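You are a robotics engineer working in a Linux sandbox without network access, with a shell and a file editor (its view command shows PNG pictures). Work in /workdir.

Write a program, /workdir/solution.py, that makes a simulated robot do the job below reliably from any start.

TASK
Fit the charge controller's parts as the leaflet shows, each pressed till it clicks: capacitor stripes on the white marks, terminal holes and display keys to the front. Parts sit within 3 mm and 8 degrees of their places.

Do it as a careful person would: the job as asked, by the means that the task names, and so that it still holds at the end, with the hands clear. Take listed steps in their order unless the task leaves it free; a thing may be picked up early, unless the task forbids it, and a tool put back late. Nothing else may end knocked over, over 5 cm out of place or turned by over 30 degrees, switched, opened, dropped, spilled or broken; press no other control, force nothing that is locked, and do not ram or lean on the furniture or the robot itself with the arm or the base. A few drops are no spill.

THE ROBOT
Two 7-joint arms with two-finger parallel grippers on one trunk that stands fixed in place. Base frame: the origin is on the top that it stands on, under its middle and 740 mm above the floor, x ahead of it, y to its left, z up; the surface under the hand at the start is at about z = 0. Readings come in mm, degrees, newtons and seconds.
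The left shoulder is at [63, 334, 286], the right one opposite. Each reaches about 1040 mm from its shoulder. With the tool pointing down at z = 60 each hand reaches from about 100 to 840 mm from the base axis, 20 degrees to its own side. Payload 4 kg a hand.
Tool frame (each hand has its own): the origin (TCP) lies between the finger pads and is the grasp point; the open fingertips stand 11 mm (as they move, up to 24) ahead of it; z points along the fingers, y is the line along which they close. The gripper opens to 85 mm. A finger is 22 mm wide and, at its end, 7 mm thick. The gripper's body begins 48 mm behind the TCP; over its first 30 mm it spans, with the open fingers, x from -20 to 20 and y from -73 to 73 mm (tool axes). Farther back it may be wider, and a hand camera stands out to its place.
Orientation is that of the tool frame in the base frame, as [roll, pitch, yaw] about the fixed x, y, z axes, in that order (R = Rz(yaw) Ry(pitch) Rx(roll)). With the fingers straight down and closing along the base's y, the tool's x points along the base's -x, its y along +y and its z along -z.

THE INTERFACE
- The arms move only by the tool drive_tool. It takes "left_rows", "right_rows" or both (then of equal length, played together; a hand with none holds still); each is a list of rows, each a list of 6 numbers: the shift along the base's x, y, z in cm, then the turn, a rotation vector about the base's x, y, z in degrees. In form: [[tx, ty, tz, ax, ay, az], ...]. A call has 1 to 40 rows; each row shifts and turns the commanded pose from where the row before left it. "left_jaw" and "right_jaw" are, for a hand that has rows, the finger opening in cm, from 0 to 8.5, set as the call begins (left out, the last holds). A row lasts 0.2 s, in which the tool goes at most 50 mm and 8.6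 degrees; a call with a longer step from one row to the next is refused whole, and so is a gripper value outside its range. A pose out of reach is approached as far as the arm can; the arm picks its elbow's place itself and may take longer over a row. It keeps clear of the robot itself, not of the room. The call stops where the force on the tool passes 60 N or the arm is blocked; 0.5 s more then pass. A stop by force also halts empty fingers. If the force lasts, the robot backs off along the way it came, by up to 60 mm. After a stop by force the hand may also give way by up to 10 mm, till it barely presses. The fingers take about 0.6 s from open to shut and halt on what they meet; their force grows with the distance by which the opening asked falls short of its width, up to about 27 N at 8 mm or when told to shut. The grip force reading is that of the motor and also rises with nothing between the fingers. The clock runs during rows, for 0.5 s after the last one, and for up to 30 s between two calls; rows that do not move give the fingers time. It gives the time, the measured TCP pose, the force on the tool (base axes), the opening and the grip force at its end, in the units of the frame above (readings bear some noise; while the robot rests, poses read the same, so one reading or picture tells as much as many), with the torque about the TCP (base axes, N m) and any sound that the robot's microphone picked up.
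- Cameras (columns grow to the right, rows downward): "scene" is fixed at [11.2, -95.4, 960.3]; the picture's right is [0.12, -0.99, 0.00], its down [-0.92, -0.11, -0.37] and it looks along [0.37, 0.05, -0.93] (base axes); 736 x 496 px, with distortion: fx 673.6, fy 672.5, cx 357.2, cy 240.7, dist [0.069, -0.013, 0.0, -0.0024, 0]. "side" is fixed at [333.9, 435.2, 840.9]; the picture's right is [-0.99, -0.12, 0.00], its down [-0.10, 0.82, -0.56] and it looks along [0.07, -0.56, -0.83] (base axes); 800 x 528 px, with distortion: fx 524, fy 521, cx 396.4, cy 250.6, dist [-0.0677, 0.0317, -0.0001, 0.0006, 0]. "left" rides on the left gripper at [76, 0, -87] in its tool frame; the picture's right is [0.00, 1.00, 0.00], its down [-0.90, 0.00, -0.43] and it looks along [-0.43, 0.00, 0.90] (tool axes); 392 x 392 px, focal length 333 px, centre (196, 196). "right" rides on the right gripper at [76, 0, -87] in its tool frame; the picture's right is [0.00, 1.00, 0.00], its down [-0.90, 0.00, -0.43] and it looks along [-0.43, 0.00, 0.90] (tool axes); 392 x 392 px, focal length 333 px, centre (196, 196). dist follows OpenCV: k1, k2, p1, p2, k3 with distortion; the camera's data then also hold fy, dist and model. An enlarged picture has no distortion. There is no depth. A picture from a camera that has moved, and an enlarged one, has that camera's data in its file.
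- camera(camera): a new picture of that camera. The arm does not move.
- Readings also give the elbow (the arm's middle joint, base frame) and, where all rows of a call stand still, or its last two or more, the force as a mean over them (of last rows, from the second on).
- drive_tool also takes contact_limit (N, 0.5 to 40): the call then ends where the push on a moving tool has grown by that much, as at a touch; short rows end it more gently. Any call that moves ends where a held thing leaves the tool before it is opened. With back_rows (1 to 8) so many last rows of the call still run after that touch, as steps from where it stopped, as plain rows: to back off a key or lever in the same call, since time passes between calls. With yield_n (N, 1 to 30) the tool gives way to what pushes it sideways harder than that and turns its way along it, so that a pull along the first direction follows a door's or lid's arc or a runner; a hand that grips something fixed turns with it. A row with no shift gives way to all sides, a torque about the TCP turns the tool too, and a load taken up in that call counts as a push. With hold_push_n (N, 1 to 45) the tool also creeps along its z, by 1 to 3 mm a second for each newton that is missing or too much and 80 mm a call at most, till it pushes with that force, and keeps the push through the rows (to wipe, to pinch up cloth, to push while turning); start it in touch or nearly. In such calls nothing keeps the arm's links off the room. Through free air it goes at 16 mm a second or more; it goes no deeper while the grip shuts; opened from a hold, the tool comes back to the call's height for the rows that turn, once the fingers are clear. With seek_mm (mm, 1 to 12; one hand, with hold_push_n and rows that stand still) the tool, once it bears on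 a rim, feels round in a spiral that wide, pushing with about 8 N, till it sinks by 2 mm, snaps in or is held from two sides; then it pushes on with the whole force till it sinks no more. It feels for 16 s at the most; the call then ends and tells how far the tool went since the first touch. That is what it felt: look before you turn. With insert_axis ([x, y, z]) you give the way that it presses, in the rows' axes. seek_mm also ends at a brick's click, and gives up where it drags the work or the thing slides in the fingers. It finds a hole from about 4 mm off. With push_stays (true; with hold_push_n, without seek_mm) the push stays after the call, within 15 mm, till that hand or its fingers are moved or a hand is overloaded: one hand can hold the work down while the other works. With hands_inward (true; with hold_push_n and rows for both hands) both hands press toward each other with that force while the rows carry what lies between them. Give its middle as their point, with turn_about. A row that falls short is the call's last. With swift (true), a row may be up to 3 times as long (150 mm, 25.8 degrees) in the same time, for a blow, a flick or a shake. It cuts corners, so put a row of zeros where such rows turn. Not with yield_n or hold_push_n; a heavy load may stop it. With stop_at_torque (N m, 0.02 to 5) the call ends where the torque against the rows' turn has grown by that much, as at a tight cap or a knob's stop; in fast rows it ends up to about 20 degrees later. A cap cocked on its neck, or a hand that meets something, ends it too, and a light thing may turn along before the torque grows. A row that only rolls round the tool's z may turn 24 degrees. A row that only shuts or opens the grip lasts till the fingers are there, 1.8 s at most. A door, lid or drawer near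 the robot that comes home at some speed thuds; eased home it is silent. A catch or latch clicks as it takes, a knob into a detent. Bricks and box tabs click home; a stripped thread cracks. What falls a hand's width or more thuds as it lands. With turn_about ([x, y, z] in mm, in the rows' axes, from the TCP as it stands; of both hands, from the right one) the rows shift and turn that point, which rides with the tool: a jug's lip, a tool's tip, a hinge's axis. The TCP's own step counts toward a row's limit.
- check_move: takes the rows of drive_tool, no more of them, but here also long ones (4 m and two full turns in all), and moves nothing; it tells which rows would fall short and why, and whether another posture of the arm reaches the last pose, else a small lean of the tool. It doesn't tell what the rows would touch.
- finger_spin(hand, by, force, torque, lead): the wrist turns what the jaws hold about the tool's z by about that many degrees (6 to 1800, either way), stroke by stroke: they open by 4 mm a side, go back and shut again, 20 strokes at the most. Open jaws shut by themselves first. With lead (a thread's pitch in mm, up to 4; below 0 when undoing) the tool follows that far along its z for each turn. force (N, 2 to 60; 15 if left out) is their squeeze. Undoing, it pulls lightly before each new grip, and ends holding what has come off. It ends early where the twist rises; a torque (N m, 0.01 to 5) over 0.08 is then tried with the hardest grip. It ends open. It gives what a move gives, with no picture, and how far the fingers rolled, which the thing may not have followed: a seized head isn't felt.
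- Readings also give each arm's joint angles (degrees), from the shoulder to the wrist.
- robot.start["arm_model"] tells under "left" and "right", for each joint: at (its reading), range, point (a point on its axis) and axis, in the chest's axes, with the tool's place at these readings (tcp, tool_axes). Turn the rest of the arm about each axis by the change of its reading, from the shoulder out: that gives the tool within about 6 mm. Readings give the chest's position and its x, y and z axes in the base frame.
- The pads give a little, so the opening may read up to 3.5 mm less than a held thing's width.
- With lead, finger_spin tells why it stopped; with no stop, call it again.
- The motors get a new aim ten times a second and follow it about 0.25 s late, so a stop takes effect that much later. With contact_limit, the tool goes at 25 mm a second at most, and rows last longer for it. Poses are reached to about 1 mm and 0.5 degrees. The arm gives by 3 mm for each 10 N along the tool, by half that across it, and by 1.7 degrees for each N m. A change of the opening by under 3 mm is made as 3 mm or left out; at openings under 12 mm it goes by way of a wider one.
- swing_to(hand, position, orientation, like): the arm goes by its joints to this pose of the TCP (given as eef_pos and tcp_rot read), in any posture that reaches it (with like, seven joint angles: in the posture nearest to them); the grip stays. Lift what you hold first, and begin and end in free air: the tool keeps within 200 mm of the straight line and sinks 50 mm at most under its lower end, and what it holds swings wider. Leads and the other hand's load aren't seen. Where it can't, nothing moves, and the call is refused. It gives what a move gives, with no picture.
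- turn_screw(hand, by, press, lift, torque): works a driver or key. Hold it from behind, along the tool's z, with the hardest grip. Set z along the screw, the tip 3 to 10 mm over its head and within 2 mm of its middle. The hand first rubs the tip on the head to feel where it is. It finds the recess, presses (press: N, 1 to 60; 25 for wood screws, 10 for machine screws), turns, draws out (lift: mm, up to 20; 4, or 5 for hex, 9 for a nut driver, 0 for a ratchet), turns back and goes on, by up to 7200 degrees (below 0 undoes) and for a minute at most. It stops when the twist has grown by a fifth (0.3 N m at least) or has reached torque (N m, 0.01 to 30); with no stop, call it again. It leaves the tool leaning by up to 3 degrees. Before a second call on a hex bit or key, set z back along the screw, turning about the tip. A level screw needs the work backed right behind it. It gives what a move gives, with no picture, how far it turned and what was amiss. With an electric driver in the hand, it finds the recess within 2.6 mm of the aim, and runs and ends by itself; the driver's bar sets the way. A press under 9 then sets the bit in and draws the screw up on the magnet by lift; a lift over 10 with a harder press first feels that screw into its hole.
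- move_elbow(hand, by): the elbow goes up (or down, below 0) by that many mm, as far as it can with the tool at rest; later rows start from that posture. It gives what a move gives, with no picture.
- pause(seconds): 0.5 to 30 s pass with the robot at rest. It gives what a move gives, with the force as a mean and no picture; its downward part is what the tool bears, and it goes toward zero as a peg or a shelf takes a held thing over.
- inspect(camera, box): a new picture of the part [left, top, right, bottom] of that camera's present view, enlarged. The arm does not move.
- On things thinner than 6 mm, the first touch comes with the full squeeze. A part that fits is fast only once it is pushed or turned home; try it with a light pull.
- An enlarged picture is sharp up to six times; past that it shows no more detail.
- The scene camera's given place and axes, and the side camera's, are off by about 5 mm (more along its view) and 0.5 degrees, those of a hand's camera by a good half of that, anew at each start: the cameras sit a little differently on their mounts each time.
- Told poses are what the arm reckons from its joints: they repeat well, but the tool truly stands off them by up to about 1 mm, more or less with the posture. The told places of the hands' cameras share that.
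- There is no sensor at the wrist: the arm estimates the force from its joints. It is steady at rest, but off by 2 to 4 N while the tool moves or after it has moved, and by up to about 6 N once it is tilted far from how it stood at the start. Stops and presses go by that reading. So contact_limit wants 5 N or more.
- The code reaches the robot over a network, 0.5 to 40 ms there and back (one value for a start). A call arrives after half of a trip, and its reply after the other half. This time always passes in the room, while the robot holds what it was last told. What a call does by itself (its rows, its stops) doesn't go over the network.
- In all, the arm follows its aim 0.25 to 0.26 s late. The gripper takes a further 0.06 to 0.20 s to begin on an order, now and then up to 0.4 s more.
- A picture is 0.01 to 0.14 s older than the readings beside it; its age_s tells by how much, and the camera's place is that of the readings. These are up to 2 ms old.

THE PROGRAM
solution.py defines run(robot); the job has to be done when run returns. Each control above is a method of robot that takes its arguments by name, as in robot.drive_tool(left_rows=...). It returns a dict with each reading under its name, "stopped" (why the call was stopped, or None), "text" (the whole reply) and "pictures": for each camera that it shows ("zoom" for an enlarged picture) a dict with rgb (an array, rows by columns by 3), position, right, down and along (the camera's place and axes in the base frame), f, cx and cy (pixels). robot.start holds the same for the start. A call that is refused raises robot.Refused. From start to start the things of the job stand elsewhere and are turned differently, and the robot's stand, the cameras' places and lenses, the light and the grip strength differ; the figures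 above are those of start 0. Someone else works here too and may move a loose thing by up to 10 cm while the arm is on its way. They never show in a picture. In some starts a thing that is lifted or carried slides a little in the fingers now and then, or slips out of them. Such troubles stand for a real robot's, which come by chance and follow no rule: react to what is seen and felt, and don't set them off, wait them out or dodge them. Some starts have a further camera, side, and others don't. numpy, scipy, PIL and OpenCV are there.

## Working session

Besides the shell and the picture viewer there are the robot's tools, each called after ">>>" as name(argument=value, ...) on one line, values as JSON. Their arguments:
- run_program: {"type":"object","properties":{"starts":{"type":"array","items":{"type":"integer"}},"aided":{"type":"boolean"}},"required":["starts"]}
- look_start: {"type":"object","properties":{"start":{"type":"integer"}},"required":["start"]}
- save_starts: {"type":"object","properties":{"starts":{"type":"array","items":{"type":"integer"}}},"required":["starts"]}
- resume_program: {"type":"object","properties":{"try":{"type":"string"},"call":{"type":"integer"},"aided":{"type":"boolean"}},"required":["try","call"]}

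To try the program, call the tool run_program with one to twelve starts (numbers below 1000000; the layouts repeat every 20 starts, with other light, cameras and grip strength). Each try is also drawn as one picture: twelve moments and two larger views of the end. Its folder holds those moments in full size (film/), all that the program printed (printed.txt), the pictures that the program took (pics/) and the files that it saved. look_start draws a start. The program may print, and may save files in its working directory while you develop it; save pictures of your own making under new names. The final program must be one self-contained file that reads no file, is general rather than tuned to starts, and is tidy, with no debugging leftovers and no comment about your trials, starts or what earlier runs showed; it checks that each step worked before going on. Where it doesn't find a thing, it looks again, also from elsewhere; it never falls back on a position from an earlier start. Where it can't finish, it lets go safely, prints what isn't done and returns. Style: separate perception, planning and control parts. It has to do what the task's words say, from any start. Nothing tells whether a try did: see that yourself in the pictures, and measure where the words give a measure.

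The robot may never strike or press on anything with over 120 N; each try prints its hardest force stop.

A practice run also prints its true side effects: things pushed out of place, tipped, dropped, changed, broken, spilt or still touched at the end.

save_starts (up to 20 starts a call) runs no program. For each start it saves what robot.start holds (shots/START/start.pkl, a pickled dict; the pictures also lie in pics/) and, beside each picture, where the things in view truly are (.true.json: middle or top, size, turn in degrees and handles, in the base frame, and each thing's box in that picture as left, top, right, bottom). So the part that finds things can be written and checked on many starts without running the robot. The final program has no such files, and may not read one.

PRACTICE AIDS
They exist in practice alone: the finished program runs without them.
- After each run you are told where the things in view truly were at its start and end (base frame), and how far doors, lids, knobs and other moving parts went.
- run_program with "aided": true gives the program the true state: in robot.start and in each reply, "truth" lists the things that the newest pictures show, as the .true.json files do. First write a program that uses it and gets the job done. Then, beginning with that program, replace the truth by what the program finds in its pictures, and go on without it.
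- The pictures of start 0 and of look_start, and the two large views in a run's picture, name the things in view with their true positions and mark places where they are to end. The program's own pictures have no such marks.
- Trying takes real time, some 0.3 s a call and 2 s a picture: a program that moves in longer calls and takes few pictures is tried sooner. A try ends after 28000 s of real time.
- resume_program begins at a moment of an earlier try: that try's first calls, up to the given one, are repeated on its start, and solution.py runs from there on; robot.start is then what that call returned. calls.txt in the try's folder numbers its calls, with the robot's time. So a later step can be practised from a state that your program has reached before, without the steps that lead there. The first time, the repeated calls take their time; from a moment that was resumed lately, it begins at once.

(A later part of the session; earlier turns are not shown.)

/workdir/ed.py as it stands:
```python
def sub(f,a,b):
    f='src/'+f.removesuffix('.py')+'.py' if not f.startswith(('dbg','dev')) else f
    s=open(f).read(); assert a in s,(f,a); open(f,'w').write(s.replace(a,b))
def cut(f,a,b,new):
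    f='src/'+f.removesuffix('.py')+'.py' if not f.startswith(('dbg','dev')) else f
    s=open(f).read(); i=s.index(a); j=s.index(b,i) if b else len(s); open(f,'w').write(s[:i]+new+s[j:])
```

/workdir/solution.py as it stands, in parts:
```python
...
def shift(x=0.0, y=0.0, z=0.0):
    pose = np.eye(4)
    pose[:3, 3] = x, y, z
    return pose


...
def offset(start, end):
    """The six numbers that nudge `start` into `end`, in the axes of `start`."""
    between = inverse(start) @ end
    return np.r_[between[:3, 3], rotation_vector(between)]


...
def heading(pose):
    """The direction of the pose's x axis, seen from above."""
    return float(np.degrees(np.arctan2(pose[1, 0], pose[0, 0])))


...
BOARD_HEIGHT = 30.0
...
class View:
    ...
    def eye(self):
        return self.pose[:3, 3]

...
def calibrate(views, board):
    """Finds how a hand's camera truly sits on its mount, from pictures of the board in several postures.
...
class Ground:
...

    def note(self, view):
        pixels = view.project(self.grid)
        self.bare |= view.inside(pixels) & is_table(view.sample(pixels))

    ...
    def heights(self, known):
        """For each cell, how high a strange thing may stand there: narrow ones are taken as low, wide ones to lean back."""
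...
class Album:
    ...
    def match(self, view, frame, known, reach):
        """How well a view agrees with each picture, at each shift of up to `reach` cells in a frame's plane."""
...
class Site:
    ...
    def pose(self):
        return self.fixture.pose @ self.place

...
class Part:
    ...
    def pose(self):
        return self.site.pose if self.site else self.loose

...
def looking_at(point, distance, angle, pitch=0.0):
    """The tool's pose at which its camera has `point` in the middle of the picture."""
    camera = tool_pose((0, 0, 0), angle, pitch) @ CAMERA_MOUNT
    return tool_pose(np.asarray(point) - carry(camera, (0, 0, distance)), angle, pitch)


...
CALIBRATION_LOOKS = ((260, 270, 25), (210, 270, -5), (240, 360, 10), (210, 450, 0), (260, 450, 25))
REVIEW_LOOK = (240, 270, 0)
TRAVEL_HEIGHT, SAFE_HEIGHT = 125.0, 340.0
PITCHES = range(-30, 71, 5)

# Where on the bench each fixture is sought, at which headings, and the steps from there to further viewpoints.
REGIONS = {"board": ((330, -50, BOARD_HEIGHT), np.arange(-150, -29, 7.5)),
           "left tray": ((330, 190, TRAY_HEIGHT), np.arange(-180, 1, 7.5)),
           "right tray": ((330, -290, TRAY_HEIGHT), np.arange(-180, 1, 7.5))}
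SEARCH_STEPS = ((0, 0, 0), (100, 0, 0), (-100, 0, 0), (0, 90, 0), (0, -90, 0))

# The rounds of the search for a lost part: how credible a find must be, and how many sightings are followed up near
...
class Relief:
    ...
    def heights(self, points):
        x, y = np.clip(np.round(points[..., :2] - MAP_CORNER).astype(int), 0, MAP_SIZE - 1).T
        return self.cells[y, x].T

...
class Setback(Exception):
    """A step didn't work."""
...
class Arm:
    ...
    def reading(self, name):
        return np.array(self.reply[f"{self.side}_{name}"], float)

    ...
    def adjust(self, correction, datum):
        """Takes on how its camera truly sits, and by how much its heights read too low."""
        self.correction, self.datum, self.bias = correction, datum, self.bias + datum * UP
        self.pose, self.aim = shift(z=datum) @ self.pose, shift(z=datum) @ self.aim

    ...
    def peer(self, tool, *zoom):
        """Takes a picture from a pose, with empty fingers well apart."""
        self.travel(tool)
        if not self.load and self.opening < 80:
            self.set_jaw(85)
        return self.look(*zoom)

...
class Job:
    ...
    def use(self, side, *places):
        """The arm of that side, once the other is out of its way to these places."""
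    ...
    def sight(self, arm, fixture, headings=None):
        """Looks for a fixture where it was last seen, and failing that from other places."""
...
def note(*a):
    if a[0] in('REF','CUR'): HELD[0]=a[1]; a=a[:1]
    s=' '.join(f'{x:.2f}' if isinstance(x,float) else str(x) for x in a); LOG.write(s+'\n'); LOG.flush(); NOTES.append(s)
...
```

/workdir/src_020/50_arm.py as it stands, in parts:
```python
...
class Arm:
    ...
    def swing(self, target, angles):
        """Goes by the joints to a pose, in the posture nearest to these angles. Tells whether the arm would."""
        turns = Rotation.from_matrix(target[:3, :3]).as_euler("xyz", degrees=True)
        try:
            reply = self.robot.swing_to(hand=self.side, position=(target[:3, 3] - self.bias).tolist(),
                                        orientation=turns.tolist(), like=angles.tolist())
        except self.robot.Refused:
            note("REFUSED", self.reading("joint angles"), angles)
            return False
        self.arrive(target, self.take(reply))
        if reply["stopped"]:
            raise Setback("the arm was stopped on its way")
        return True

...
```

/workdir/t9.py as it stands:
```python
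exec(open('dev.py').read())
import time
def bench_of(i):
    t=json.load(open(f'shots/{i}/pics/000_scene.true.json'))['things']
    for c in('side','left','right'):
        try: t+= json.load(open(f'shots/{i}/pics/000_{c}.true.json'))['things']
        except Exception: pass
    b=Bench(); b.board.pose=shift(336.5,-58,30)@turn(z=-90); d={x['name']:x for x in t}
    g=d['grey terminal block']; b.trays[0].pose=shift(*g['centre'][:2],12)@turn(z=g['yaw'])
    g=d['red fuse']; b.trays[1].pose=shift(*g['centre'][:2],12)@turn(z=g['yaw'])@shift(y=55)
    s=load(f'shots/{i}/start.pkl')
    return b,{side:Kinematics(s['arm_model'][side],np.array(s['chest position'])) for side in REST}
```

```bash
cd /workdir; cat src/50_arm.py src/60_job.py
```

```text
# ==========================================================================
# Control
# ==========================================================================

class Setback(Exception):
    """A step didn't work."""


class Unreachable(Setback):
    """An arm can't get to a pose."""


class Lost(Exception):
    """A part can't be fitted."""


class Arm:
    """One arm with its gripper and its camera.

    The tool's told position is steadily a little off the one that its
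    camera's place implies. All poses here are those of the camera.
    """

    def __init__(self, robot, side):
        self.robot, self.side, self.reply = robot, side, robot.start
        self.lens = robot.start["pictures"][side]
        self.kinematics = Kinematics(robot.start["arm_model"][side], np.array(robot.start["chest position"]))
        self.correction, self.datum, self.clicked = np.eye(4), 0.0, False
        self.load, self.held, self.width = None, np.eye(4), 0.0
        self.pose = self.aim = View(self.lens).tool
        self.bias = self.pose[:3, 3] - self.reading("eef_pos")

    def reading(self, name):
        return np.array(self.reply[f"{self.side}_{name}"], float)

    @property
    def opening(self):
        return float(self.reading("opening"))

    def fingers(self):
        return gripper_shape(self.opening), self.pose

    def height_over(self, site):
        """How far the load stands over a site."""
        return (self.pose @ self.held)[2, 3] - site.pose[2, 3]

    def adjust(self, correction, datum):
        """Takes on how its camera truly sits, and by how much its heights read too low."""
        self.correction, self.datum, self.bias = correction, datum, self.bias + datum * UP
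        self.pose, self.aim = shift(z=datum) @ self.pose, shift(z=datum) @ self.aim

    def take(self, reply):
        """Notes what a move reports. Tells whether it ran to its end."""
        self.reply = reply
        self.pose = shift(*self.reading("eef_pos") + self.bias)
        self.pose[:3, :3] = Rotation.from_euler("xyz", self.reading("tcp_rot"), degrees=True).as_matrix()
        self.clicked |= any(sound in str(reply.get("heard")) for sound in ("snap", "click"))
        if self.load and self.opening < 0.4 * self.width:
            self.load.lose(self.pose[:3, 3] * (1, 1, 0))
            self.load, self.aim = None, self.pose
            raise Setback("it slipped out of the fingers")
        return not reply["stopped"]

    def drive(self, rows, jaw=None, **options):
        options[f"{self.side}_rows"] = [[float(value) for value in row] for row in rows]
        if jaw is not None:
            options[f"{self.side}_jaw"] = float(np.clip(jaw, 0, 85)) / 10
        return self.take(self.robot.drive_tool(**options))

    def move(self, *targets, jaw=None, step=40.0, rest=2, **options):
        """Goes straight through the targets. Tells whether it got to the last one."""
        poses = [self.aim]
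        for target in targets:
            poses += path(poses[-1], target, step)
        rows = [np.r_[(b[:3, 3] - a[:3, 3]) / 10, rotation_vector(b @ inverse(a))] for a, b in zip(poses, poses[1:])]
        rows += [np.zeros(6)] * rest
        ended = all(self.drive(rows[first:first + 40], jaw, **options) for first in range(0, len(rows), 40))
        return self.arrive(targets[-1], ended)

    def arrive(self, target, ended):
        miss = offset(self.pose, target)
        there = ended and length(miss[:3]) < 3.0 and length(miss[3:]) < 1.5
        self.aim = target if there else self.pose
        return there

    def swing(self, target, angles):
        """Goes by the joints to a pose, in the posture nearest to these angles. Tells whether the arm would."""
        if not self.kinematics.stays_in(self.reading("joint angles"), angles):
            note("OUTSIDE", self.reading("joint angles"), angles)
            return False
        turns = Rotation.from_matrix(target[:3, :3]).as_euler("xyz", degrees=True)
        try:
            reply = self.robot.swing_to(hand=self.side, position=(target[:3, 3] - self.bias).tolist(),
                                        orientation=turns.tolist(), like=angles.tolist())
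        except self.robot.Refused as why:
            note("REFUSED", self.reading("joint angles"), angles, str(why)[:300])
            return False
        self.arrive(target, self.take(reply))
        if reply["stopped"]:
            self.kinematics.barred.append(angles)
            raise Setback("the arm was stopped on its way")
        return True

    def rise(self, height):
        """Goes straight up. Where the robot itself is in the way, it edges outward and tries again."""
        for _ in range(4):
            if self.aim[2, 3] < height - 3:
                self.move(raised(self.aim, height), rest=1)
            if self.pose[2, 3] > TRAVEL_HEIGHT - 15:
                return
            self.move(shift(x=25) @ self.aim, step=5, contact_limit=10)
        raise Setback("the arm was stopped on its way up")

    def cross(self, target, goal):
        """Swings to a pose and posture, in stages where the way is long, or by way of open air. Tells whether it got there."""
        for _ in range(8):
            now = self.reading("joint angles")
            stages = int(np.sqrt(self.kinematics.bulge(now, goal))) + 1
            if stages == 1 and self.swing(target, goal):
                return True
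            if not any(self.swing(*point) for point in self.kinematics.waypoints(now, goal, 1 / max(stages, 2))):
                clear = np.clip(target[:3, 3] + 100 * UP, *OPEN_AIR)
                self.move(shift(*unit(clear - self.aim[:3, 3]) * 60) @ self.aim, contact_limit=15)
        return False

    def travel(self, target, *later):
        """Goes up, and across to over the target, in a posture that also suits the poses that come later.

        A wide swing is made high up, over everything on the bench.
        """
        above = raised(target, TRAVEL_HEIGHT)
        for _ in range(2):
            _, goal = self.kinematics.posture(above, *later)
            if goal is None:
                break
            self.rise(TRAVEL_HEIGHT)
            if self.kinematics.bulge(self.reading("joint angles"), goal) > 2.5:
                self.rise(SAFE_HEIGHT)
                self.cross(*self.kinematics.aloft(goal))
            if self.cross(above, goal):
                return
            self.kinematics.barred.append(goal)
        raise Unreachable("the arm finds no way there")

    def push(self, force, *targets):
        """Presses straight down with that force, and meanwhile passes over the targets."""
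        steps = np.diff([pose[:2, 3] for pose in (self.pose, *targets)], axis=0) / 10
        self.drive([(x, y, 0, 0, 0, 0) for x, y in steps] + [np.zeros(6)] * 4, hold_push_n=force, insert_axis=[0, 0, -1])
        self.aim = self.pose

    def set_jaw(self, opening):
        self.drive([np.zeros(6)] * 3, opening)

    def release(self):
        """Lets go of the load and draws back."""
        self.load = None
        self.set_jaw(self.opening + 5)
        self.move(shift(z=25) @ self.aim, step=10, rest=0)

    def peer(self, tool, *zoom):
        """Takes a picture from a pose, with empty fingers well apart."""
        self.travel(tool)
        if not self.load and self.opening < 80:
            self.set_jaw(85)
        return self.look(*zoom)

    def tour(self, tools, *zoom):
        """Pictures from those of the poses that the arm gets to."""
        views = []
        for tool in tools:
            with suppress(Unreachable):
                views.append(self.peer(tool, *zoom))
        return views

    def look(self, point=None, radius=None):
        """A picture of the hand's camera; with a point, enlarged to the ball of that radius round it."""
        if point is None:
            reply = self.robot.camera(camera=self.side)
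        else:
            size, focal = self.lens["rgb"].shape[0], self.lens["f"]
            local = carry(inverse(self.pose @ CAMERA_MOUNT @ self.correction), point)
            half = int(np.clip(radius * focal / local[2], size / 12 + 1, size / 2))
            middle = np.clip(local[:2] / local[2] * focal + (self.lens["cx"], self.lens["cy"]), half, size - half)
            left, top = (int(value) - half for value in middle)
            reply = self.robot.inspect(camera=self.side, box=[left, top, left + 2 * half, top + 2 * half])
        picture, = reply["pictures"].values()
        view = View(picture, self.correction, self.datum)
        self.bias += 0.25 * (view.tool[:3, 3] - self.reading("eef_pos") - self.bias)
        self.pose = view.tool
        return view


class Job:
    """The steps of the work, each checked before the next."""

    STEPS = 45

    def __init__(self, robot):
        self.robot, self.bench = robot, Bench()
        self.arms = {side: Arm(robot, side) for side in REST}
        self.reach = {side: arm.kinematics for side, arm in self.arms.items()}

    def use(self, side, *places):
        """The arm of that side, once the other is out of its way to these places."""
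        arm = self.arms[side]
        other, = (each for each in self.arms.values() if each is not arm)
        clear = [RAISED] if any(is_foreign(arm.kinematics, place) for place in places) else [REST, RAISED]
        if all(length(offset(other.pose, poses[other.side])[:3]) > 10 for poses in clear):
            other.travel(clear[0][other.side])
        return arm

    def around(self, arm, *but):
        """What an arm's camera may have in view, leaving out some things."""
        load = [(arm.load.kind.shape, arm.pose @ arm.held)] if arm.load and arm.load not in but else []
        return self.bench.things(*but) + [arm.fingers()] + load

    # Looking

    def survey(self):
        """Finds the board and the trays, and how the hands' cameras sit."""
        bench, board = self.bench, self.bench.board
        view = View(self.robot.start["pictures"]["scene"])
        bench.ground.note(view)
        for fixture in (board, *bench.trays):
            middle, headings = REGIONS[fixture.name]
            _, fixture.pose = locate(view, bench.contents(fixture), middle, 200, headings)
        self.sight(self.use(board.side), board, REGIONS[board.name][1])
        for tray in bench.trays:
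            arm, views = self.use(tray.side), []
            for look in CALIBRATION_LOOKS:
                views.append(arm.peer(looking_at(board.pose[:3, 3], *look), board.pose[:3, 3], 125))
                bench.ground.note(views[-1])
            correction, seen, support = calibrate(views, board.pose)
            arm.adjust(correction, BOARD_HEIGHT - seen[2, 3])
            board.pose = shift(z=arm.datum) @ seen
            note("cal", arm.side, offset(np.eye(4), arm.correction), seen[:3, 3], heading(board.pose), support)
            self.sight(arm, tray, REGIONS[tray.name][1])

    def sight(self, arm, fixture, headings=None):
        """Looks for a fixture where it was last seen, and failing that from other places."""
        region = REGIONS[fixture.name][0]
        headings = heading(fixture.pose) + span(37.5, 7.5) if headings is None else headings
        middles = [np.r_[fixture.pose[:2, 3], region[2]], *(np.add(region, step) for step in SEARCH_STEPS)]
        for middle in middles:
            for _ in range(2):
                view = arm.peer(overview(middle, arm.kinematics))
                self.bench.ground.note(view)
                fit = find_fixture(view, self.bench.contents(fixture), middle, 130, headings)
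                note("fixture", fixture.name, offset(fixture.pose, fit.pose), fit.support)
                centred = length((fit.pose[:3, 3] - middle)[:2]) < 35
                if centred and fit.support > 0.33:
                    fixture.pose = fit.pose
                    return
                if centred or fit.support < 0.25:
                    break
                middle = np.r_[fit.pose[:2, 3], region[2]]
        raise Setback(f"the {fixture.name} is not to be seen")

    def sight_close(self, arm, fixture):
        """Refines a fixture's pose from just over it. Tells whether it is still there."""
        fit = find_again(arm.look(), fixture, self.around(arm, fixture))
        note("close", fixture.name, offset(fixture.pose, fit.pose), fit.support)
        if fit.support > 0.45:
            fixture.pose = fit.pose
        return fit.support > 0.45

    def sight_load(self, arm):
        """Finds where the part now sits between the fingers."""
        kind = arm.load.kind
        note("CUR", arm.held)
        view = arm.look(kind.middle(arm.pose @ arm.held), 30)
        fit = find_held(view, kind, arm.held, self.around(arm, arm.load))
        note("hand", offset(view.tool @ arm.held, fit.pose), fit.support)
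        if fit.support < 0.3:
            raise Setback("it has turned in the fingers")
        arm.held = inverse(view.tool) @ fit.pose

    def examine(self, part, album, point, least):
        """Looks at a point from several sides. Tells whether the part lies there, and if so notes its pose."""
        arm, bench, relief = self.use(side_of(point)), self.bench, Relief(self.bench)
        views = arm.tour(viewpoints(point, relief, arm.kinematics, 4), point, 48)
        if len(views) > 1:
            credit, pose = find_loose(views, album, point, bench.things(), bench.sites_for(part))
            if credit > least:
                part.settle(relief.rested(part.kind.shape, pose))
        return part.pose is not None

    def scan(self, album, last, near, far):
        """The places where a part may lie, from pictures round its last known place and then of all the bench."""
        tried = []
        for middle, angles, count in hunting_order(last, near, far):
            arm = self.use(side_of(middle))
            for view in arm.tour([overview(middle, arm.kinematics, angles)]):
                self.bench.ground.note(view)
                points, relief = sightings(view, album, self.bench, arm.fingers(), last), Relief(self.bench)
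                for point in [point for point in points if relief.heights(point) < 100][:count]:
                    note("sighting", point)
                    if all(length((point - other)[:2]) > 10 for other in tried):
                        tried.append(point)
                        yield point

    def hunt(self, part):
        """Seeks a part, beginning with the site at which it was lost. The board and the trays may have moved too."""
        bench, album = self.bench, Album(part.kind)
        sites = [site for site in bench.sites_for(part) if length((site.pose[:3, 3] - part.last)[:2]) < 10]
        for fixture in sorted((bench.board, *bench.trays), key=lambda each: each.side == side_of(part.last)):
            self.sight(self.use(fixture.side), fixture)
        for least, near, far in HUNTS:
            points = chain((part.kind.middle(site.pose) for site in sites[:1]), self.scan(album, part.last, near, far))
            if any(self.examine(part, album, point, least) for point in points):
                return
        raise Lost("it is nowhere to be seen")

    def review(self):
        """Looks at each fitted part again. One that isn't seen home in its seat is to be sought."""
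        board = self.bench.board
        arm = self.use(board.side)
        arm.peer(looking_at(board.pose[:3, 3], *REVIEW_LOOK))
        if not self.sight_close(arm, board):
            self.sight(arm, board)
            arm.peer(looking_at(board.pose[:3, 3], *REVIEW_LOOK))
        for part in self.bench.parts:
            middle = part.kind.middle(part.pose)
            fit = find_proud(arm.look(middle, 35), part.kind, part.pose, self.around(arm, part))
            note("review", part.kind.name, offset(part.pose, fit.pose), fit.support)
            if fit.support < 0.35 or length(offset(part.pose, fit.pose)[:3]) > 2.5:
                part.lose(middle)

    # Handling

    def pick(self, arm, part, plan):
        """Takes a part up, and notes how it sits between the fingers. If it is only to be laid down, any hold will do."""
        kind, grasp, expected, rise = part.kind, plan.grasp, part.pose, 0.2 if part.site else 0.6
        tool = expected @ grasp.tool
        arm.travel(before(tool), tool)
        arm.move(before(tool), jaw=plan.opening)
        part.lose(kind.middle(expected))
        views = [arm.look(kind.middle(expected), 35)]
        fit = find_near(views, kind, expected, self.around(arm), 6)
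        note("above", offset(expected, fit.pose), fit.support)
        if fit.support < 0.3 or length(offset(expected, fit.pose)[:3]) > 5:
            raise Setback("it is not in its place")
        tool = fit.pose @ grasp.tool
        part.misses += (grasp.held,)
        if not (arm.move(shift(z=35) @ tool, contact_limit=15) and arm.move(tool, step=5, contact_limit=8)):
            raise Setback("the fingers met something")
        views.append(arm.look(kind.middle(fit.pose), 28))
        near = find_near(views[1:], kind, fit.pose, self.around(arm), 1.6)
        pose = find_near(views, kind, fit.pose, self.around(arm), 0, rise).pose
        note("at", offset(fit.pose, pose), near.support)
        if near.support < 0.35 * fit.support:
            raise Setback("it is not between the fingers")
        arm.set_jaw(0)
        anyhow = plan.site is None and arm.opening > 0.8 and Relief(self.bench).admits(tool, 0, plan.opening)
        if abs(arm.opening - grasp.width) > grasp.slack and not anyhow:
            arm.set_jaw(plan.opening)
            raise Setback("the fingers did not get hold of it")
        arm.load, arm.held, arm.width = part, squeezed(kind, inverse(views[-1].tool) @ pose), arm.opening
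        part.clicked = False
        arm.move(shift(z=kind.lead + 4) @ arm.aim, step=4, rest=0)
        part.misses = ()

    def feel(self, arm, site, tool):
        """Lowers the held part onto a site and stirs it there. Tells whether it has gone in."""
        kind = arm.load.kind
        arm.move(shift(z=kind.lead + 2.5) @ tool, step=5)
        arm.move(shift(z=-3) @ tool, step=2, rest=0, contact_limit=6)
        note("touch", offset(site.pose, arm.pose @ arm.held))
        loop = [beside(tool, *step) for step in STIR]
        for force, targets in ((10, ()), (11, loop), (16, loop)):
            if arm.clicked or arm.height_over(site) < kind.entered:
                return True
            if force < 15 or kind.stiff or arm.height_over(site) < kind.lead - 1:
                arm.push(force, *targets)
                note("rim", force, arm.height_over(site))
        return arm.clicked or arm.height_over(site) < kind.entered

    def enter(self, arm, site):
        """Brings the held part to a seat or a slot, and tries there in several ways. Tells whether it has gone in."""
        self.use(arm.side, site.pose[:3, 3]).travel(*[site.pose @ inverse(arm.held)] * 2)
        arm.clicked = False
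        feelers = Planner(self.bench, arm.load, self.reach).feelers(site, arm.held, arm.width)
        for attempt, (roll, step) in enumerate(feelers):
            over = shift(z=arm.load.kind.lead + 10) @ site.pose @ turn(z=roll) @ inverse(arm.held)
            if attempt:
                arm.move(raised(arm.aim, over[2, 3]), step=5, rest=0)
            arm.move(over)
            if self.sight_close(arm, site.fixture):
                self.sight_load(arm)
                note("feeler", roll, step)
                if self.feel(arm, site, beside(site.pose @ turn(z=roll) @ inverse(arm.held), *step)):
                    return True
            else:
                self.sight(arm, site.fixture)
                arm.travel(*[site.pose @ inverse(arm.held)] * 2)
        return False

    def insert(self, arm, sites):
        """Sets the held part in the first site that takes it. In its seat it is pressed till it clicks."""
        part = arm.load
        part.site = next((site for site in sites if self.enter(arm, site)), None)
        if part.site is None:
            raise Setback("it does not go in")
        for force in (15, 19, 23, 26) if part.seated else (8,):
            if not arm.clicked and arm.height_over(part.site) > -1.5:
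                arm.push(force)
                note("push", force, arm.height_over(part.site), arm.clicked)
        part.clicked = arm.clicked and part.seated
        arm.release()

    def lay(self, arm, goal):
        """Lays the held part down on the table. It may roll or tip, so it is to be sought there."""
        part, tool = arm.load, goal @ inverse(arm.held)
        arm.travel(tool, tool)
        if arm.move(shift(z=15) @ tool, contact_limit=15):
            arm.move(shift(z=-4) @ tool, step=2, rest=0, contact_limit=5)
        note("laid", (arm.pose @ arm.held)[2, 3] - goal[2, 3])
        part.lose(part.kind.middle(goal))
        arm.release()

    def press(self, part):
        """Presses on the top of a part that stands in its seat, till it clicks."""
        kind, seat = part.kind, part.site
        plan = Planner(self.bench, part, self.reach).press()
        if plan is None:
            raise Setback("there is no room to press on it")
        arm, tool = self.use(plan[0]), plan[1]
        arm.travel(before(tool), tool)
        arm.move(before(tool), jaw=0)
        fit = find_proud(arm.look(kind.middle(seat.pose), 35), kind, seat.pose, self.around(arm, part))
        note("seated", offset(seat.pose, fit.pose), fit.support)
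        if fit.support < 0.4:
            part.lose(kind.middle(seat.pose))
            raise Setback("it does not stand in its seat")
        arm.clicked = False
        arm.move(shift(z=kind.lead + 4) @ tool)
        arm.move(shift(z=-3) @ tool, step=2, rest=0, contact_limit=6)
        for force in (15, 22, 29, 36):
            if not arm.clicked:
                arm.push(force)
                note("push", force, arm.pose[2, 3] - tool[2, 3], arm.clicked)
        part.clicked = arm.clicked
        arm.move(shift(z=25) @ arm.aim, step=10)

    def empty_hands(self):
        for arm in self.arms.values():
            if arm.load:
                planner = Planner(self.bench, arm.load, self.reach)
                self.lay(arm, planner.riddance(arm.side, arm.pose, arm.held, arm.width))

    # The order of the work

    def advance(self, part):
        """Takes the next step towards fitting a part."""
        self.empty_hands()
        if part.pose is None:
            return self.hunt(part)
        if part.seated:
            return self.press(part)
        planner = Planner(self.bench, part, self.reach)
        plan = planner.next_move()
        if plan is None:
            part.misses = ()
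            part.lose(part.kind.middle(part.pose))
            raise Setback("there is no way to take it up")
        arm = self.use(plan.side, part.pose[:3, 3], plan.goal[:3, 3])
        note("plan", plan.site and plan.site.fixture.name, arm.side, 180 - lean(part.pose @ plan.grasp.tool), 180 - lean(plan.goal @ inverse(plan.grasp.held)), plan.grasp.width, plan.opening, plan.goal[:3, 3])
        self.pick(arm, part, plan)
        if plan.site:
            self.insert(arm, planner.sites(plan))
        else:
            self.lay(arm, plan.goal)

    def fit(self, part):
        note("=====", part.kind.name)
        for _ in range(self.STEPS):
            try:
                self.advance(part)
            except Setback as setback:
                note("TROUBLE", setback)
                print(f"{part.kind.name}: {setback}")
            if part.fitted:
                return
        raise Lost("it could not be fitted")

    def work(self):
        self.survey()
        for _ in range(3):
            for part in self.bench.parts:
                if not part.fitted:
                    self.fit(part)
            self.review()
            if all(part.fitted for part in self.bench.parts):
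                return

    def withdraw(self):
        """Lets go of anything held and takes both hands clear."""
        with suppress(Setback):
            self.empty_hands()
        for arm in sorted(self.arms.values(), key=lambda each: each.pose[2, 3]):
            with suppress(Setback):
                arm.travel(REST[arm.side])


def run(robot):
    job = Job(robot)
    try:
        job.work()
    except (Setback, Lost) as trouble:
        print(f"Stopped: {trouble}.")
    job.withdraw()
    left = [part.kind.name for part in job.bench.parts if not part.fitted]
    print(f"Not fitted: {', '.join(left)}." if left else "All parts are fitted.")
```

```bash
cd /workdir; cat dbg.py ed.py mock.py lf.py; grep -h "^cal\| cal " runs/02[2-5]*/log.txt | awk '{print $NF}' | sort -n | awk '{a[NR]=$1} END {print NR, a[1], a[2], a[3], a[int(NR/2)], a[NR]}'; grep -h "fixture" runs/02[2-5]*/log.txt | head -8
```

```text
import pickle, sys
np.set_printoptions(precision=2,suppress=True,linewidth=200)
LOG=open('log.txt','w'); CALLS=[0]; NOTES=[]
HELD=[None]; LAST=[None]
def note(*a):
    if a[0] in('REF','CUR'): HELD[0]=a[1]; a=a[:1]
    s=' '.join(f'{x:.2f}' if isinstance(x,float) else str(x) for x in a); LOG.write(s+'\n'); LOG.flush(); NOTES.append(s)
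class Spy:
    def __init__(s,robot): s.r=robot; s.start=robot.start; s.Refused=robot.Refused
    def __getattr__(s,name):
        f=getattr(s.r,name)
        def g(**o):
            r=f(**o); CALLS[0]+=1; LAST[0]=r.get('truth')
            if name in('drive_tool','swing_to'):
                h=o.get('hand') or ('left' if 'left_rows' in o else 'right')
                ex={k:v for k,v in r.items() if not k.startswith(('left','right','chest','stopped')) and k not in('text','pictures','truth','clock','arm_model')}
                opt={k:v for k,v in o.items() if 'rows' not in k and k!='insert_axis'} if name=='drive_tool' else f"SWING to {np.round(o['position'],1)} like {np.round(o['like'])} got {np.round(r[h+'_joint angles'])} E{r[h+'_elbow']}"
                ex={k:v for k,v in ex.items() if 'so far' not in k}
                if any('leant' in k for k in ex): print(CALLS[0],ex)
                LOG.write(f"   #{CALLS[0]} {r['clock']} {h[0]} {r[h+'_eef_pos']} {r[h+'_tcp_rot']} F{r[h+'_force']} op {r[h+'_opening']}/{r[h+'_gripper_force']} E{r[h+'_elbow'][1]} {opt or ''} {(r['stopped'] or '')[:110]} {ex or ''}\n")
            elif r.get('pictures'):
                p=dict(list(r['pictures'].values())[0]); p['rgb']=cv2.imencode('.png',np.asarray(p['rgb'],np.uint8))[1].tobytes()
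                arm=JOB[0].arms.get(o.get('camera')) if JOB else None
                p['position']=np.array(p['position'])+(arm.datum if arm else 0)*UP
                m=dict(picture=p,camera=o.get('camera'),correction=arm.correction if arm else np.eye(4),opening=arm.opening if arm else 0,state=state() if JOB else None,truth=r.get('truth'),held=HELD[0])
                pickle.dump(m,open(f'v{CALLS[0]:03d}.pkl','wb'))
                LOG.write(f"   #{CALLS[0]} {name} {o.get('camera')}"+(f" aim-cam {offset(View(list(r["pictures"].values())[0],datum=arm.datum).tool,arm.pose)} bias {arm.bias}" if arm else '')+'\n')
            LOG.flush()
            return r
        return g
JOB=[]
def state():
    j=JOB[0]; b=j.bench
    return dict(order=1,board=b.board.pose,trays=[t.pose for t in b.trays],parts=[(p.site and ([b.board,*b.trays].index(p.site.fixture),p.site.place),p.loose,p.clicked) for p in b.parts],bare=np.packbits(b.ground.bare),load={s:a.load and b.parts.index(a.load) for s,a in j.arms.items()},arms={s:(a.correction,a.bias.copy(),a.pose) for s,a in j.arms.items()})
_init=Job.__init__
def init(self,robot): _init(self,robot); JOB[:]=[self]
Job.__init__=init
_run=run
def run(robot):
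    _run(Spy(robot))
    print('clicked',sum(p.fitted for p in JOB[0].bench.parts),'rim',sum(n.startswith('rim') for n in NOTES),'calls',CALLS[0],'refused',sum(n.startswith('REFUSED') for n in NOTES))
def sub(f,a,b):
    f='src/'+f.removesuffix('.py')+'.py' if not f.startswith(('dbg','dev')) else f
    s=open(f).read(); assert a in s,(f,a); open(f,'w').write(s.replace(a,b))
def cut(f,a,b,new):
    f='src/'+f.removesuffix('.py')+'.py' if not f.startswith(('dbg','dev')) else f
    s=open(f).read(); i=s.index(a); j=s.index(b,i) if b else len(s); open(f,'w').write(s[:i]+new+s[j:])
import os,sys
exec(open('/workdir/t9.py').read())
def painted_board():
    out=[]
    for s in BOARD.solids:
        if not s.stroke: out.append(s); continue
        x,y,z=s.pose[:3,3]; a,b=s.half[:2]
        if s.round and a>3: out+=[spot(x,y,.0,2*a+.7,WHITE),spot(x,y,.03,2*a-.7,LACQUER)]
        elif not s.round: out+=[patch(x+i*a,y,0,.7,2*b,WHITE) for i in(1,-1)]+[patch(x,y+i*b,0,2*a,.7,WHITE) for i in(1,-1)]
    return Shape(out)
PB=painted_board()
def _put(s,pose): s.site,s.loose=None,pose
Part.put=_put
class Mock:
    class Refused(Exception): pass
    def __init__(s,i,drop=None,done=0):
        s.start=load(f'/workdir/shots/{i}/start.pkl'); s.b,s.K=bench_of(i) if os.chdir('/workdir') is None else 0
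        s.T={k:View(s.start['pictures'][k]).tool for k in REST}; s.bias={k:s.T[k][:3,3]-s.start[k+'_eef_pos'] for k in REST}
        s.q={k:np.array(s.start[k+'_joint angles']) for k in REST}; s.op={k:85. for k in REST}; s.hold={}; s.t=0; s.drop=drop or {}; s.heard=None
    def reply(s,stopped=None):
        for k,(p,h) in s.hold.items(): p.put(s.T[k]@h)
        r=dict(stopped=stopped,clock=s.t,text='',pictures={},heard=s.heard); s.heard=None; s.t+=1
        for k in REST: r.update({k+'_eef_pos':np.round(s.T[k][:3,3]-s.bias[k],1).tolist(),k+'_tcp_rot':np.round(Rotation.from_matrix(s.T[k][:3,:3]).as_euler('xyz',degrees=True),2).tolist(),k+'_opening':s.op[k],k+'_joint angles':s.q[k].tolist(),k+'_force':[0,0,0],k+'_gripper_force':0,k+'_elbow':[0,0,0]})
        return r
    def swing_to(s,hand,position,orientation,like):
        s.T[hand]=shift(*position+s.bias[hand]); s.T[hand][:3,:3]=Rotation.from_euler('xyz',orientation,degrees=True).as_matrix(); s.q[hand]=np.array(like)
        if hand in s.hold and s.hold[hand][0].kind.name in s.drop:
            p,_=s.hold.pop(hand); p.put(s.drop.pop(p.kind.name)); s.op[hand]=0.; return s.reply('left')
        return s.reply()
    def site(s,p,P):
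        for st in [Site(s.b.board,shift(*pl)) for k,pl in LEAFLET if k is p.kind]+[p.slot]:
            o=min((offset(t,P) for t in [x.pose for x in st.turns(180)]),key=lambda o:length(o[3:])); t=P@inverse(nudge(o))
            if length(o[:2])<1.2 and length(o[3:5])<5 and (abs(o[5])<10 or p.kind is KNOB) and o[2]<p.kind.lead: return Site(st.fixture,inverse(st.fixture.pose)@t),o[2]
        return None,0
    def drive_tool(s,**o):
        k='left' if 'left_rows' in o else 'right'; jaw=o.get(k+'_jaw')
        if jaw is not None:
            jaw*=10
            if k in s.hold and jaw>s.op[k]:
                p,h=s.hold.pop(k); P=s.T[k]@h; st,_=s.site(p,P)
                if st: p.site=st
                else:
                    Q=attitudes(p.kind,P)[0]; Q[:3,3]=P[:3,3]; Q[2,3]-=carry(Q,p.kind.shape.corners)[:,2].min(); p.put(Q); print('  mock: laid at',Q[:3,3],lean(Q),'from z',carry(P,p.kind.shape.corners)[:,2].min())
            if k not in s.hold:
                for p in s.b.parts:
                    c=carry(inverse(s.T[k])@p.pose,np.concatenate(p.kind.shape.hulls[:1] if p.kind is not DISPLAY else p.kind.shape.hulls[1:2]) if p.kind not in(CHOKE,HEAT_SINK) else p.kind.shape.corners[(18 if p.kind is CHOKE else 0):])
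                    if c[:,0].min()<11 and c[:,0].max()>-11 and c[:,2].min()<24 and np.abs(c[:,1]).max()<s.op[k]/2+1 and jaw<np.ptp(c[:,1]) and not p.clicked:
                        s.hold[k]=p,squeezed(p.kind,inverse(s.T[k])@p.pose); jaw=min(p.kind.size,key=lambda w:abs(w-np.ptp(c[:,1]))); break
                s.op[k]=float(jaw)
        for r in o[k+'_rows']:
            T=turn(*r[3:])@s.T[k]; T[:3,3]=s.T[k][:3,3]+np.array(r[:3])*10; s.T[k]=T
            if k in s.hold and o.get('contact_limit') and r[2]<0:
                p,h=s.hold[k]; st,z=s.site(p,T@h)
                if st and z<1: s.T[k]=shift(z=1-z)@T; return s.reply('touch')
                c=carry(T@h,p.kind.shape.corners); gap=Relief(s.b,p).clearance(c)
                if not st and gap<0 and (gap<-3 or c[:,2].min()<5): return s.reply('touch')
        if k in s.hold and o.get('hold_push_n',0)>17:
            p,h=s.hold[k]; st,z=s.site(p,s.T[k]@h)
            if st and st.fixture is s.b.board and z>.5: s.T[k]=shift(z=-z)@s.T[k]; s.heard='snap'; p.clicked=True
        elif o.get('hold_push_n',0)>17:
            for p in s.b.parts:
                if p.site and not p.fitted and p.site.fixture is s.b.board and length((p.pose[:3,3]-s.T[k][:3,3])[:2])<6: s.heard='snap'; p.clicked=True
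        return s.reply()
    def camera(s,camera): return s.inspect(camera,None)
    def inspect(s,camera,box):
        p=dict(s.start['pictures'][camera]); h,w=p['rgb'].shape[:2]
        if camera in REST:
            C=s.T[camera]@CAMERA_MOUNT; p.update(position=C[:3,3],right=C[:3,0],down=C[:3,1],along=C[:3,2])
        if box: z=w/(box[2]-box[0]); p.update(f=p['f']*z,cx=(p['cx']-box[0])*z,cy=(p['cy']-box[1])*z)
        v=View(p); th=[(PB if a is BOARD else a,b) for a,b in s.b.things()]+([(gripper_shape(s.op[camera]),s.T[camera])] if camera in REST else [])
        px=np.stack(np.meshgrid(np.arange(w),np.arange(h)),-1).astype(float); im=np.zeros((h,w,3)); ends=[v.project(carry(b,a.corners)) for a,b in th]
        for y in range(0,h,98):
            for x in range(0,w,98):
                near=[t for t,e in zip(th,ends) if (e.max(0)>(x-9,y-9)).all() and (e.min(0)<(x+107,y+107)).all()] or th[1:2]; q=px[y:y+98,x:x+98]
                im[y:y+98,x:x+98]=Scene(near).paint(v.eye,v.rays(q).reshape(-1,3))[0].reshape(q.shape[:2]+(3,))
        p['rgb']=np.clip(cv2.GaussianBlur(im,(0,0),.7)+np.random.randn(h,w,3)*1.5,0,255).astype(np.uint8)
        r=s.reply(); r['pictures']={camera:p}; return r
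exec(open('/workdir/dbg.py').read())
if __name__=='__main__':
    D={}
    for a in sys.argv[2:]:
        import pickle; j,name=a.split(':'); D[next(k.name for k,_ in LEAFLET if k.name.startswith(name))]=pickle.load(open('poses016.pkl','rb'))[int(j)]
    m=Mock(int(sys.argv[1]),D); os.makedirs('/workdir/runs/mock',exist_ok=True); os.chdir('/workdir/runs/mock'); LOG=open('log.txt','w'); run(m)
    print([p.kind.name for p in m.b.parts if not p.fitted])
# how far do things in the scene picture move between first and last film frame (pixels; 1 px ~ 1.5 mm)
import cv2,glob,sys,numpy as np
for run in sorted(sum([glob.glob(f'runs/{r}_*') for r in sys.argv[1:]],[])):
    F=sorted(glob.glob(run+'/film/*.png')); a,b=(cv2.imread(f,0) for f in (F[0],F[-1]))
    s=cv2.SIFT_create(3000); (k1,d1),(k2,d2)=(s.detectAndCompute(i,None) for i in (a,b))
    m=[x for x,y in cv2.BFMatcher().knnMatch(d1,d2,k=2) if x.distance<.6*y.distance]
    p=np.array([k1[x.queryIdx].pt for x in m]); q=np.array([k2[x.trainIdx].pt for x in m]); d=np.linalg.norm(q-p,axis=1)
    top=(p[:,1]<a.shape[0]*.3)&(p[:,0]>a.shape[1]*.15)&(p[:,0]<a.shape[1]*.8)
    print(run[5:],f'{top.sum()}:{np.median(d[top]):.1f}/{np.percentile(d[top],85):.1f}',end='  ')
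96 0.87 0.88 0.88 0.92 0.96
fixture board [-5.4   0.09 -0.13 -0.   -0.01  1.65] 0.94
fixture left tray [-10.21   3.05  -0.    -0.01   0.     0.97] 0.83
fixture right tray [-0.42  7.92  0.04 -0.01  0.01  0.51] 0.75
fixture board [-0.07  0.07  0.02  0.01  0.01 -0.42] 0.96
fixture left tray [-0.46  0.04 -0.   -0.01 -0.01 -0.04] 0.79
fixture right tray [ 0.06 -0.29  0.02  0.    0.    0.02] 0.79
fixture right tray [ 0.12 -0.05 -0.01  0.   -0.   -0.05] 0.79
fixture board [ 0.5   0.01  0.24  0.   -0.   -0.37] 0.94
```

```bash
cd /workdir; cp -r src src_025; cat > e6.py <<'EOF'
from ed import *
sub('33_ground','    def note(self, view):','    def record(self, view):')
sub('60_job','ground.note(','ground.record(')
cut('60_job','        for tray in bench.trays:\n            arm, views','    def sight(self',
'''        for tray in bench.trays:
            arm = self.use(tray.side)
            self.align(arm)
            self.sight(arm, tray, REGIONS[tray.name][1])

    def align(self, arm):
        """Finds how an arm's camera sits, and with it the board's exact pose."""
        board = self.bench.board
        for _ in range(3):
            middle = board.pose[:3, 3]
            views = [arm.peer(looking_at(middle, *look), middle, 125) for look in CALIBRATION_LOOKS]
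            for view in views:
                self.bench.ground.record(view)
            correction, seen, support = calibrate(views, board.pose)
            note("cal", arm.side, offset(np.eye(4), correction), seen[:3, 3], heading(seen), support)
            if support > 0.5:
                arm.adjust(correction, BOARD_HEIGHT - seen[2, 3])
                board.pose = shift(z=arm.datum) @ seen
                return
            self.sight(arm, board)
        raise Setback("the board is not to be seen clearly")

''')
sub('60_job','relief.heights(point) < 100','relief.heights(point) < TALL')
sub('40_plan','''TRAVEL_HEIGHT, SAFE_HEIGHT = 125.0, 340.0
OPEN_AIR = (250, -330, 0), (430, 330, 760)
PITCHES = range(-30, 71, 5)
''','''TRAVEL_HEIGHT, SAFE_HEIGHT = 125.0, 340.0
PITCHES = range(-30, 71, 5)

# Two corners of the space over the bench's middle, into which the tool withdraws when it finds no other way.
OPEN_AIR = (250, -330, 0), (430, 330, 760)

# No lost part is sought on or against a strange thing that may stand this high, such as the leaflet.
TALL = 100.0
''')
sub('50_arm','''        except self.robot.Refused as why:
            note("REFUSED", self.reading("joint angles"), angles, str(why)[:300])
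''','''        except self.robot.Refused:
            note("REFUSED", self.reading("joint angles"), angles)
''')
EOF
python e6.py
cat > build.py <<'EOF'
import glob,re,sys
parts=[]
for f in sorted(glob.glob('/workdir/src/*.py')):
    lines=[l for l in open(f).read().strip('\n').split('\n') if not re.match(r'\s*note\(',l)]
    parts.append('\n'.join(lines))
text='\n\n\n'.join(parts)+'\n'
compile(text,'solution.py','exec')
open(sys.argv[1] if len(sys.argv)>1 else '/workdir/solution.py','w').write(text)
print(len(text.split('\n')),'lines')
EOF
python build.py final.py; awk 'length>120 {print NR": "length": "$0}' final.py; python -m pyflakes final.py; python -m pycodestyle --max-line-length=120 final.py | head
```

```text
2272 lines
272: 122:         inside = (np.abs(local) < self.halves).all(axis=2) & ~(self.rounds & (length(local[..., :2]) > self.halves[:, 0]))
318: 126:         solids += [stroke(spot(x, y, 0.09, 4.25, GOLD)), spot(x, y, 0.09, 5.2, GOLD, 0.0), spot(x, y, 0.12, 3.15, BLACK, 0.0)]
338: 121:     return [block(0, 0, 0, 13, 19, 5, colour, 0.5), patch(0, 0, 13, 6, 3.5, tuple(0.6 * np.array(colour)), 0.0)] + blades
371: 133:     return fins + [block(0, 0, 0, 26, 16, 9, BLACK), block(0, 0, 0, 26, 23, 2, BLACK), beneath(patch(0, 0, 0, 10.8, 5.3, (2, 2, 2)))]
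468: 121:     solids += [patch(x, y, 0, *kind.feet * (1, 1.1) + (1.2, 0.6), BLACK) for kind, x, y, _ in packing if kind.feet.any()]
809: 124:         """For each cell, how high a strange thing may stand there: narrow ones are taken as low, wide ones to lean back."""
908: 122:             own, seen = (Rotation.from_matrix(each[:, :3, :3]).as_quat() for each in (self.poses, inverse(frame) @ poses))
953: 121:         (painted, things), (bare, _) = (scene.paint(view.eye, unit(plane - view.eye).reshape(-1, 3)) for scene in scenes)
972: 122:         fits = [fit_pose(views, kind.shape, guess, (3, 3, 3, 8, 8, 8), others, (2.5, 1.5, 1.0, 0.5)) for guess in guesses]
1164: 128:     return likelier(*(fit_pose([view], kind.shape, start, (0.15, 0.15, 0.2, 0.1, 0.1, 0.1), others) for start in (seat, proud)))
1172: 122:     """Fingers down, the tool's x (the camera's side) towards `angle`; at a pitch of 25 the camera looks straight down."""
1256: 122:     return shift(*middle * (1, 0, 1)) @ turn(*unit(swing) * np.degrees(np.arcsin(length(swing)))) @ shift(*-middle) @ held
1426: 125:     knuckle = np.linspace((0, outer + 36, tip - 48), (0, 68, -52), 6)[:, None] + lattice((-14, 14), (-10, 0), (0, 0), 8)[::2]
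1433: 122:                            lattice((-40, 40), (-40, 40), (-90, -78), 16), lattice((40, 105), (-24, 24), (-125, -75), 10)])
1511: 125:     alongs, heights = np.reshape(np.meshgrid(span(18, 1.5), lowest - middle[2] + np.array([0, 1, 2, 4, 7, 10, 14])), (2, -1))
1535: 122:                             (centres[0, 0] / 2) ** 2 + (margin / 4) ** 2 + (alongs[index] / 10) ** 2 + (way[2] * 10) ** 2)
1585: 122:     """An arm, its grasp, how far it opens for it, and the pose to which it brings the part: in a site or on the table."""
1684: 122:         ways = assorted(ways, lambda way: spares_table(release @ inverse(way.held), way.width) and self.takers(pose, way))
1685: 135:         plans = (self.move(pose, ways, [spot @ release for spot in spots if not suits or suits(spot)]) for spots in self.spots if ways)
1745: 121:         """A plan's site; and in case the buzzer has rolled, its slot, where there is room to turn it till it goes in."""
1881: 127:         """Swings to a pose and posture, in stages where the way is long, or by way of open air. Tells whether it got there."""
1914: 121:         self.drive([(x, y, 0, 0, 0, 0) for x, y in steps] + [np.zeros(6)] * 4, hold_push_n=force, insert_axis=[0, 0, -1])
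2102: 122:         """Takes a part up, and notes how it sits between the fingers. If it is only to be laid down, any hold will do."""
python3.13: No module named pyflakes
python3.13: No module named pycodestyle
```

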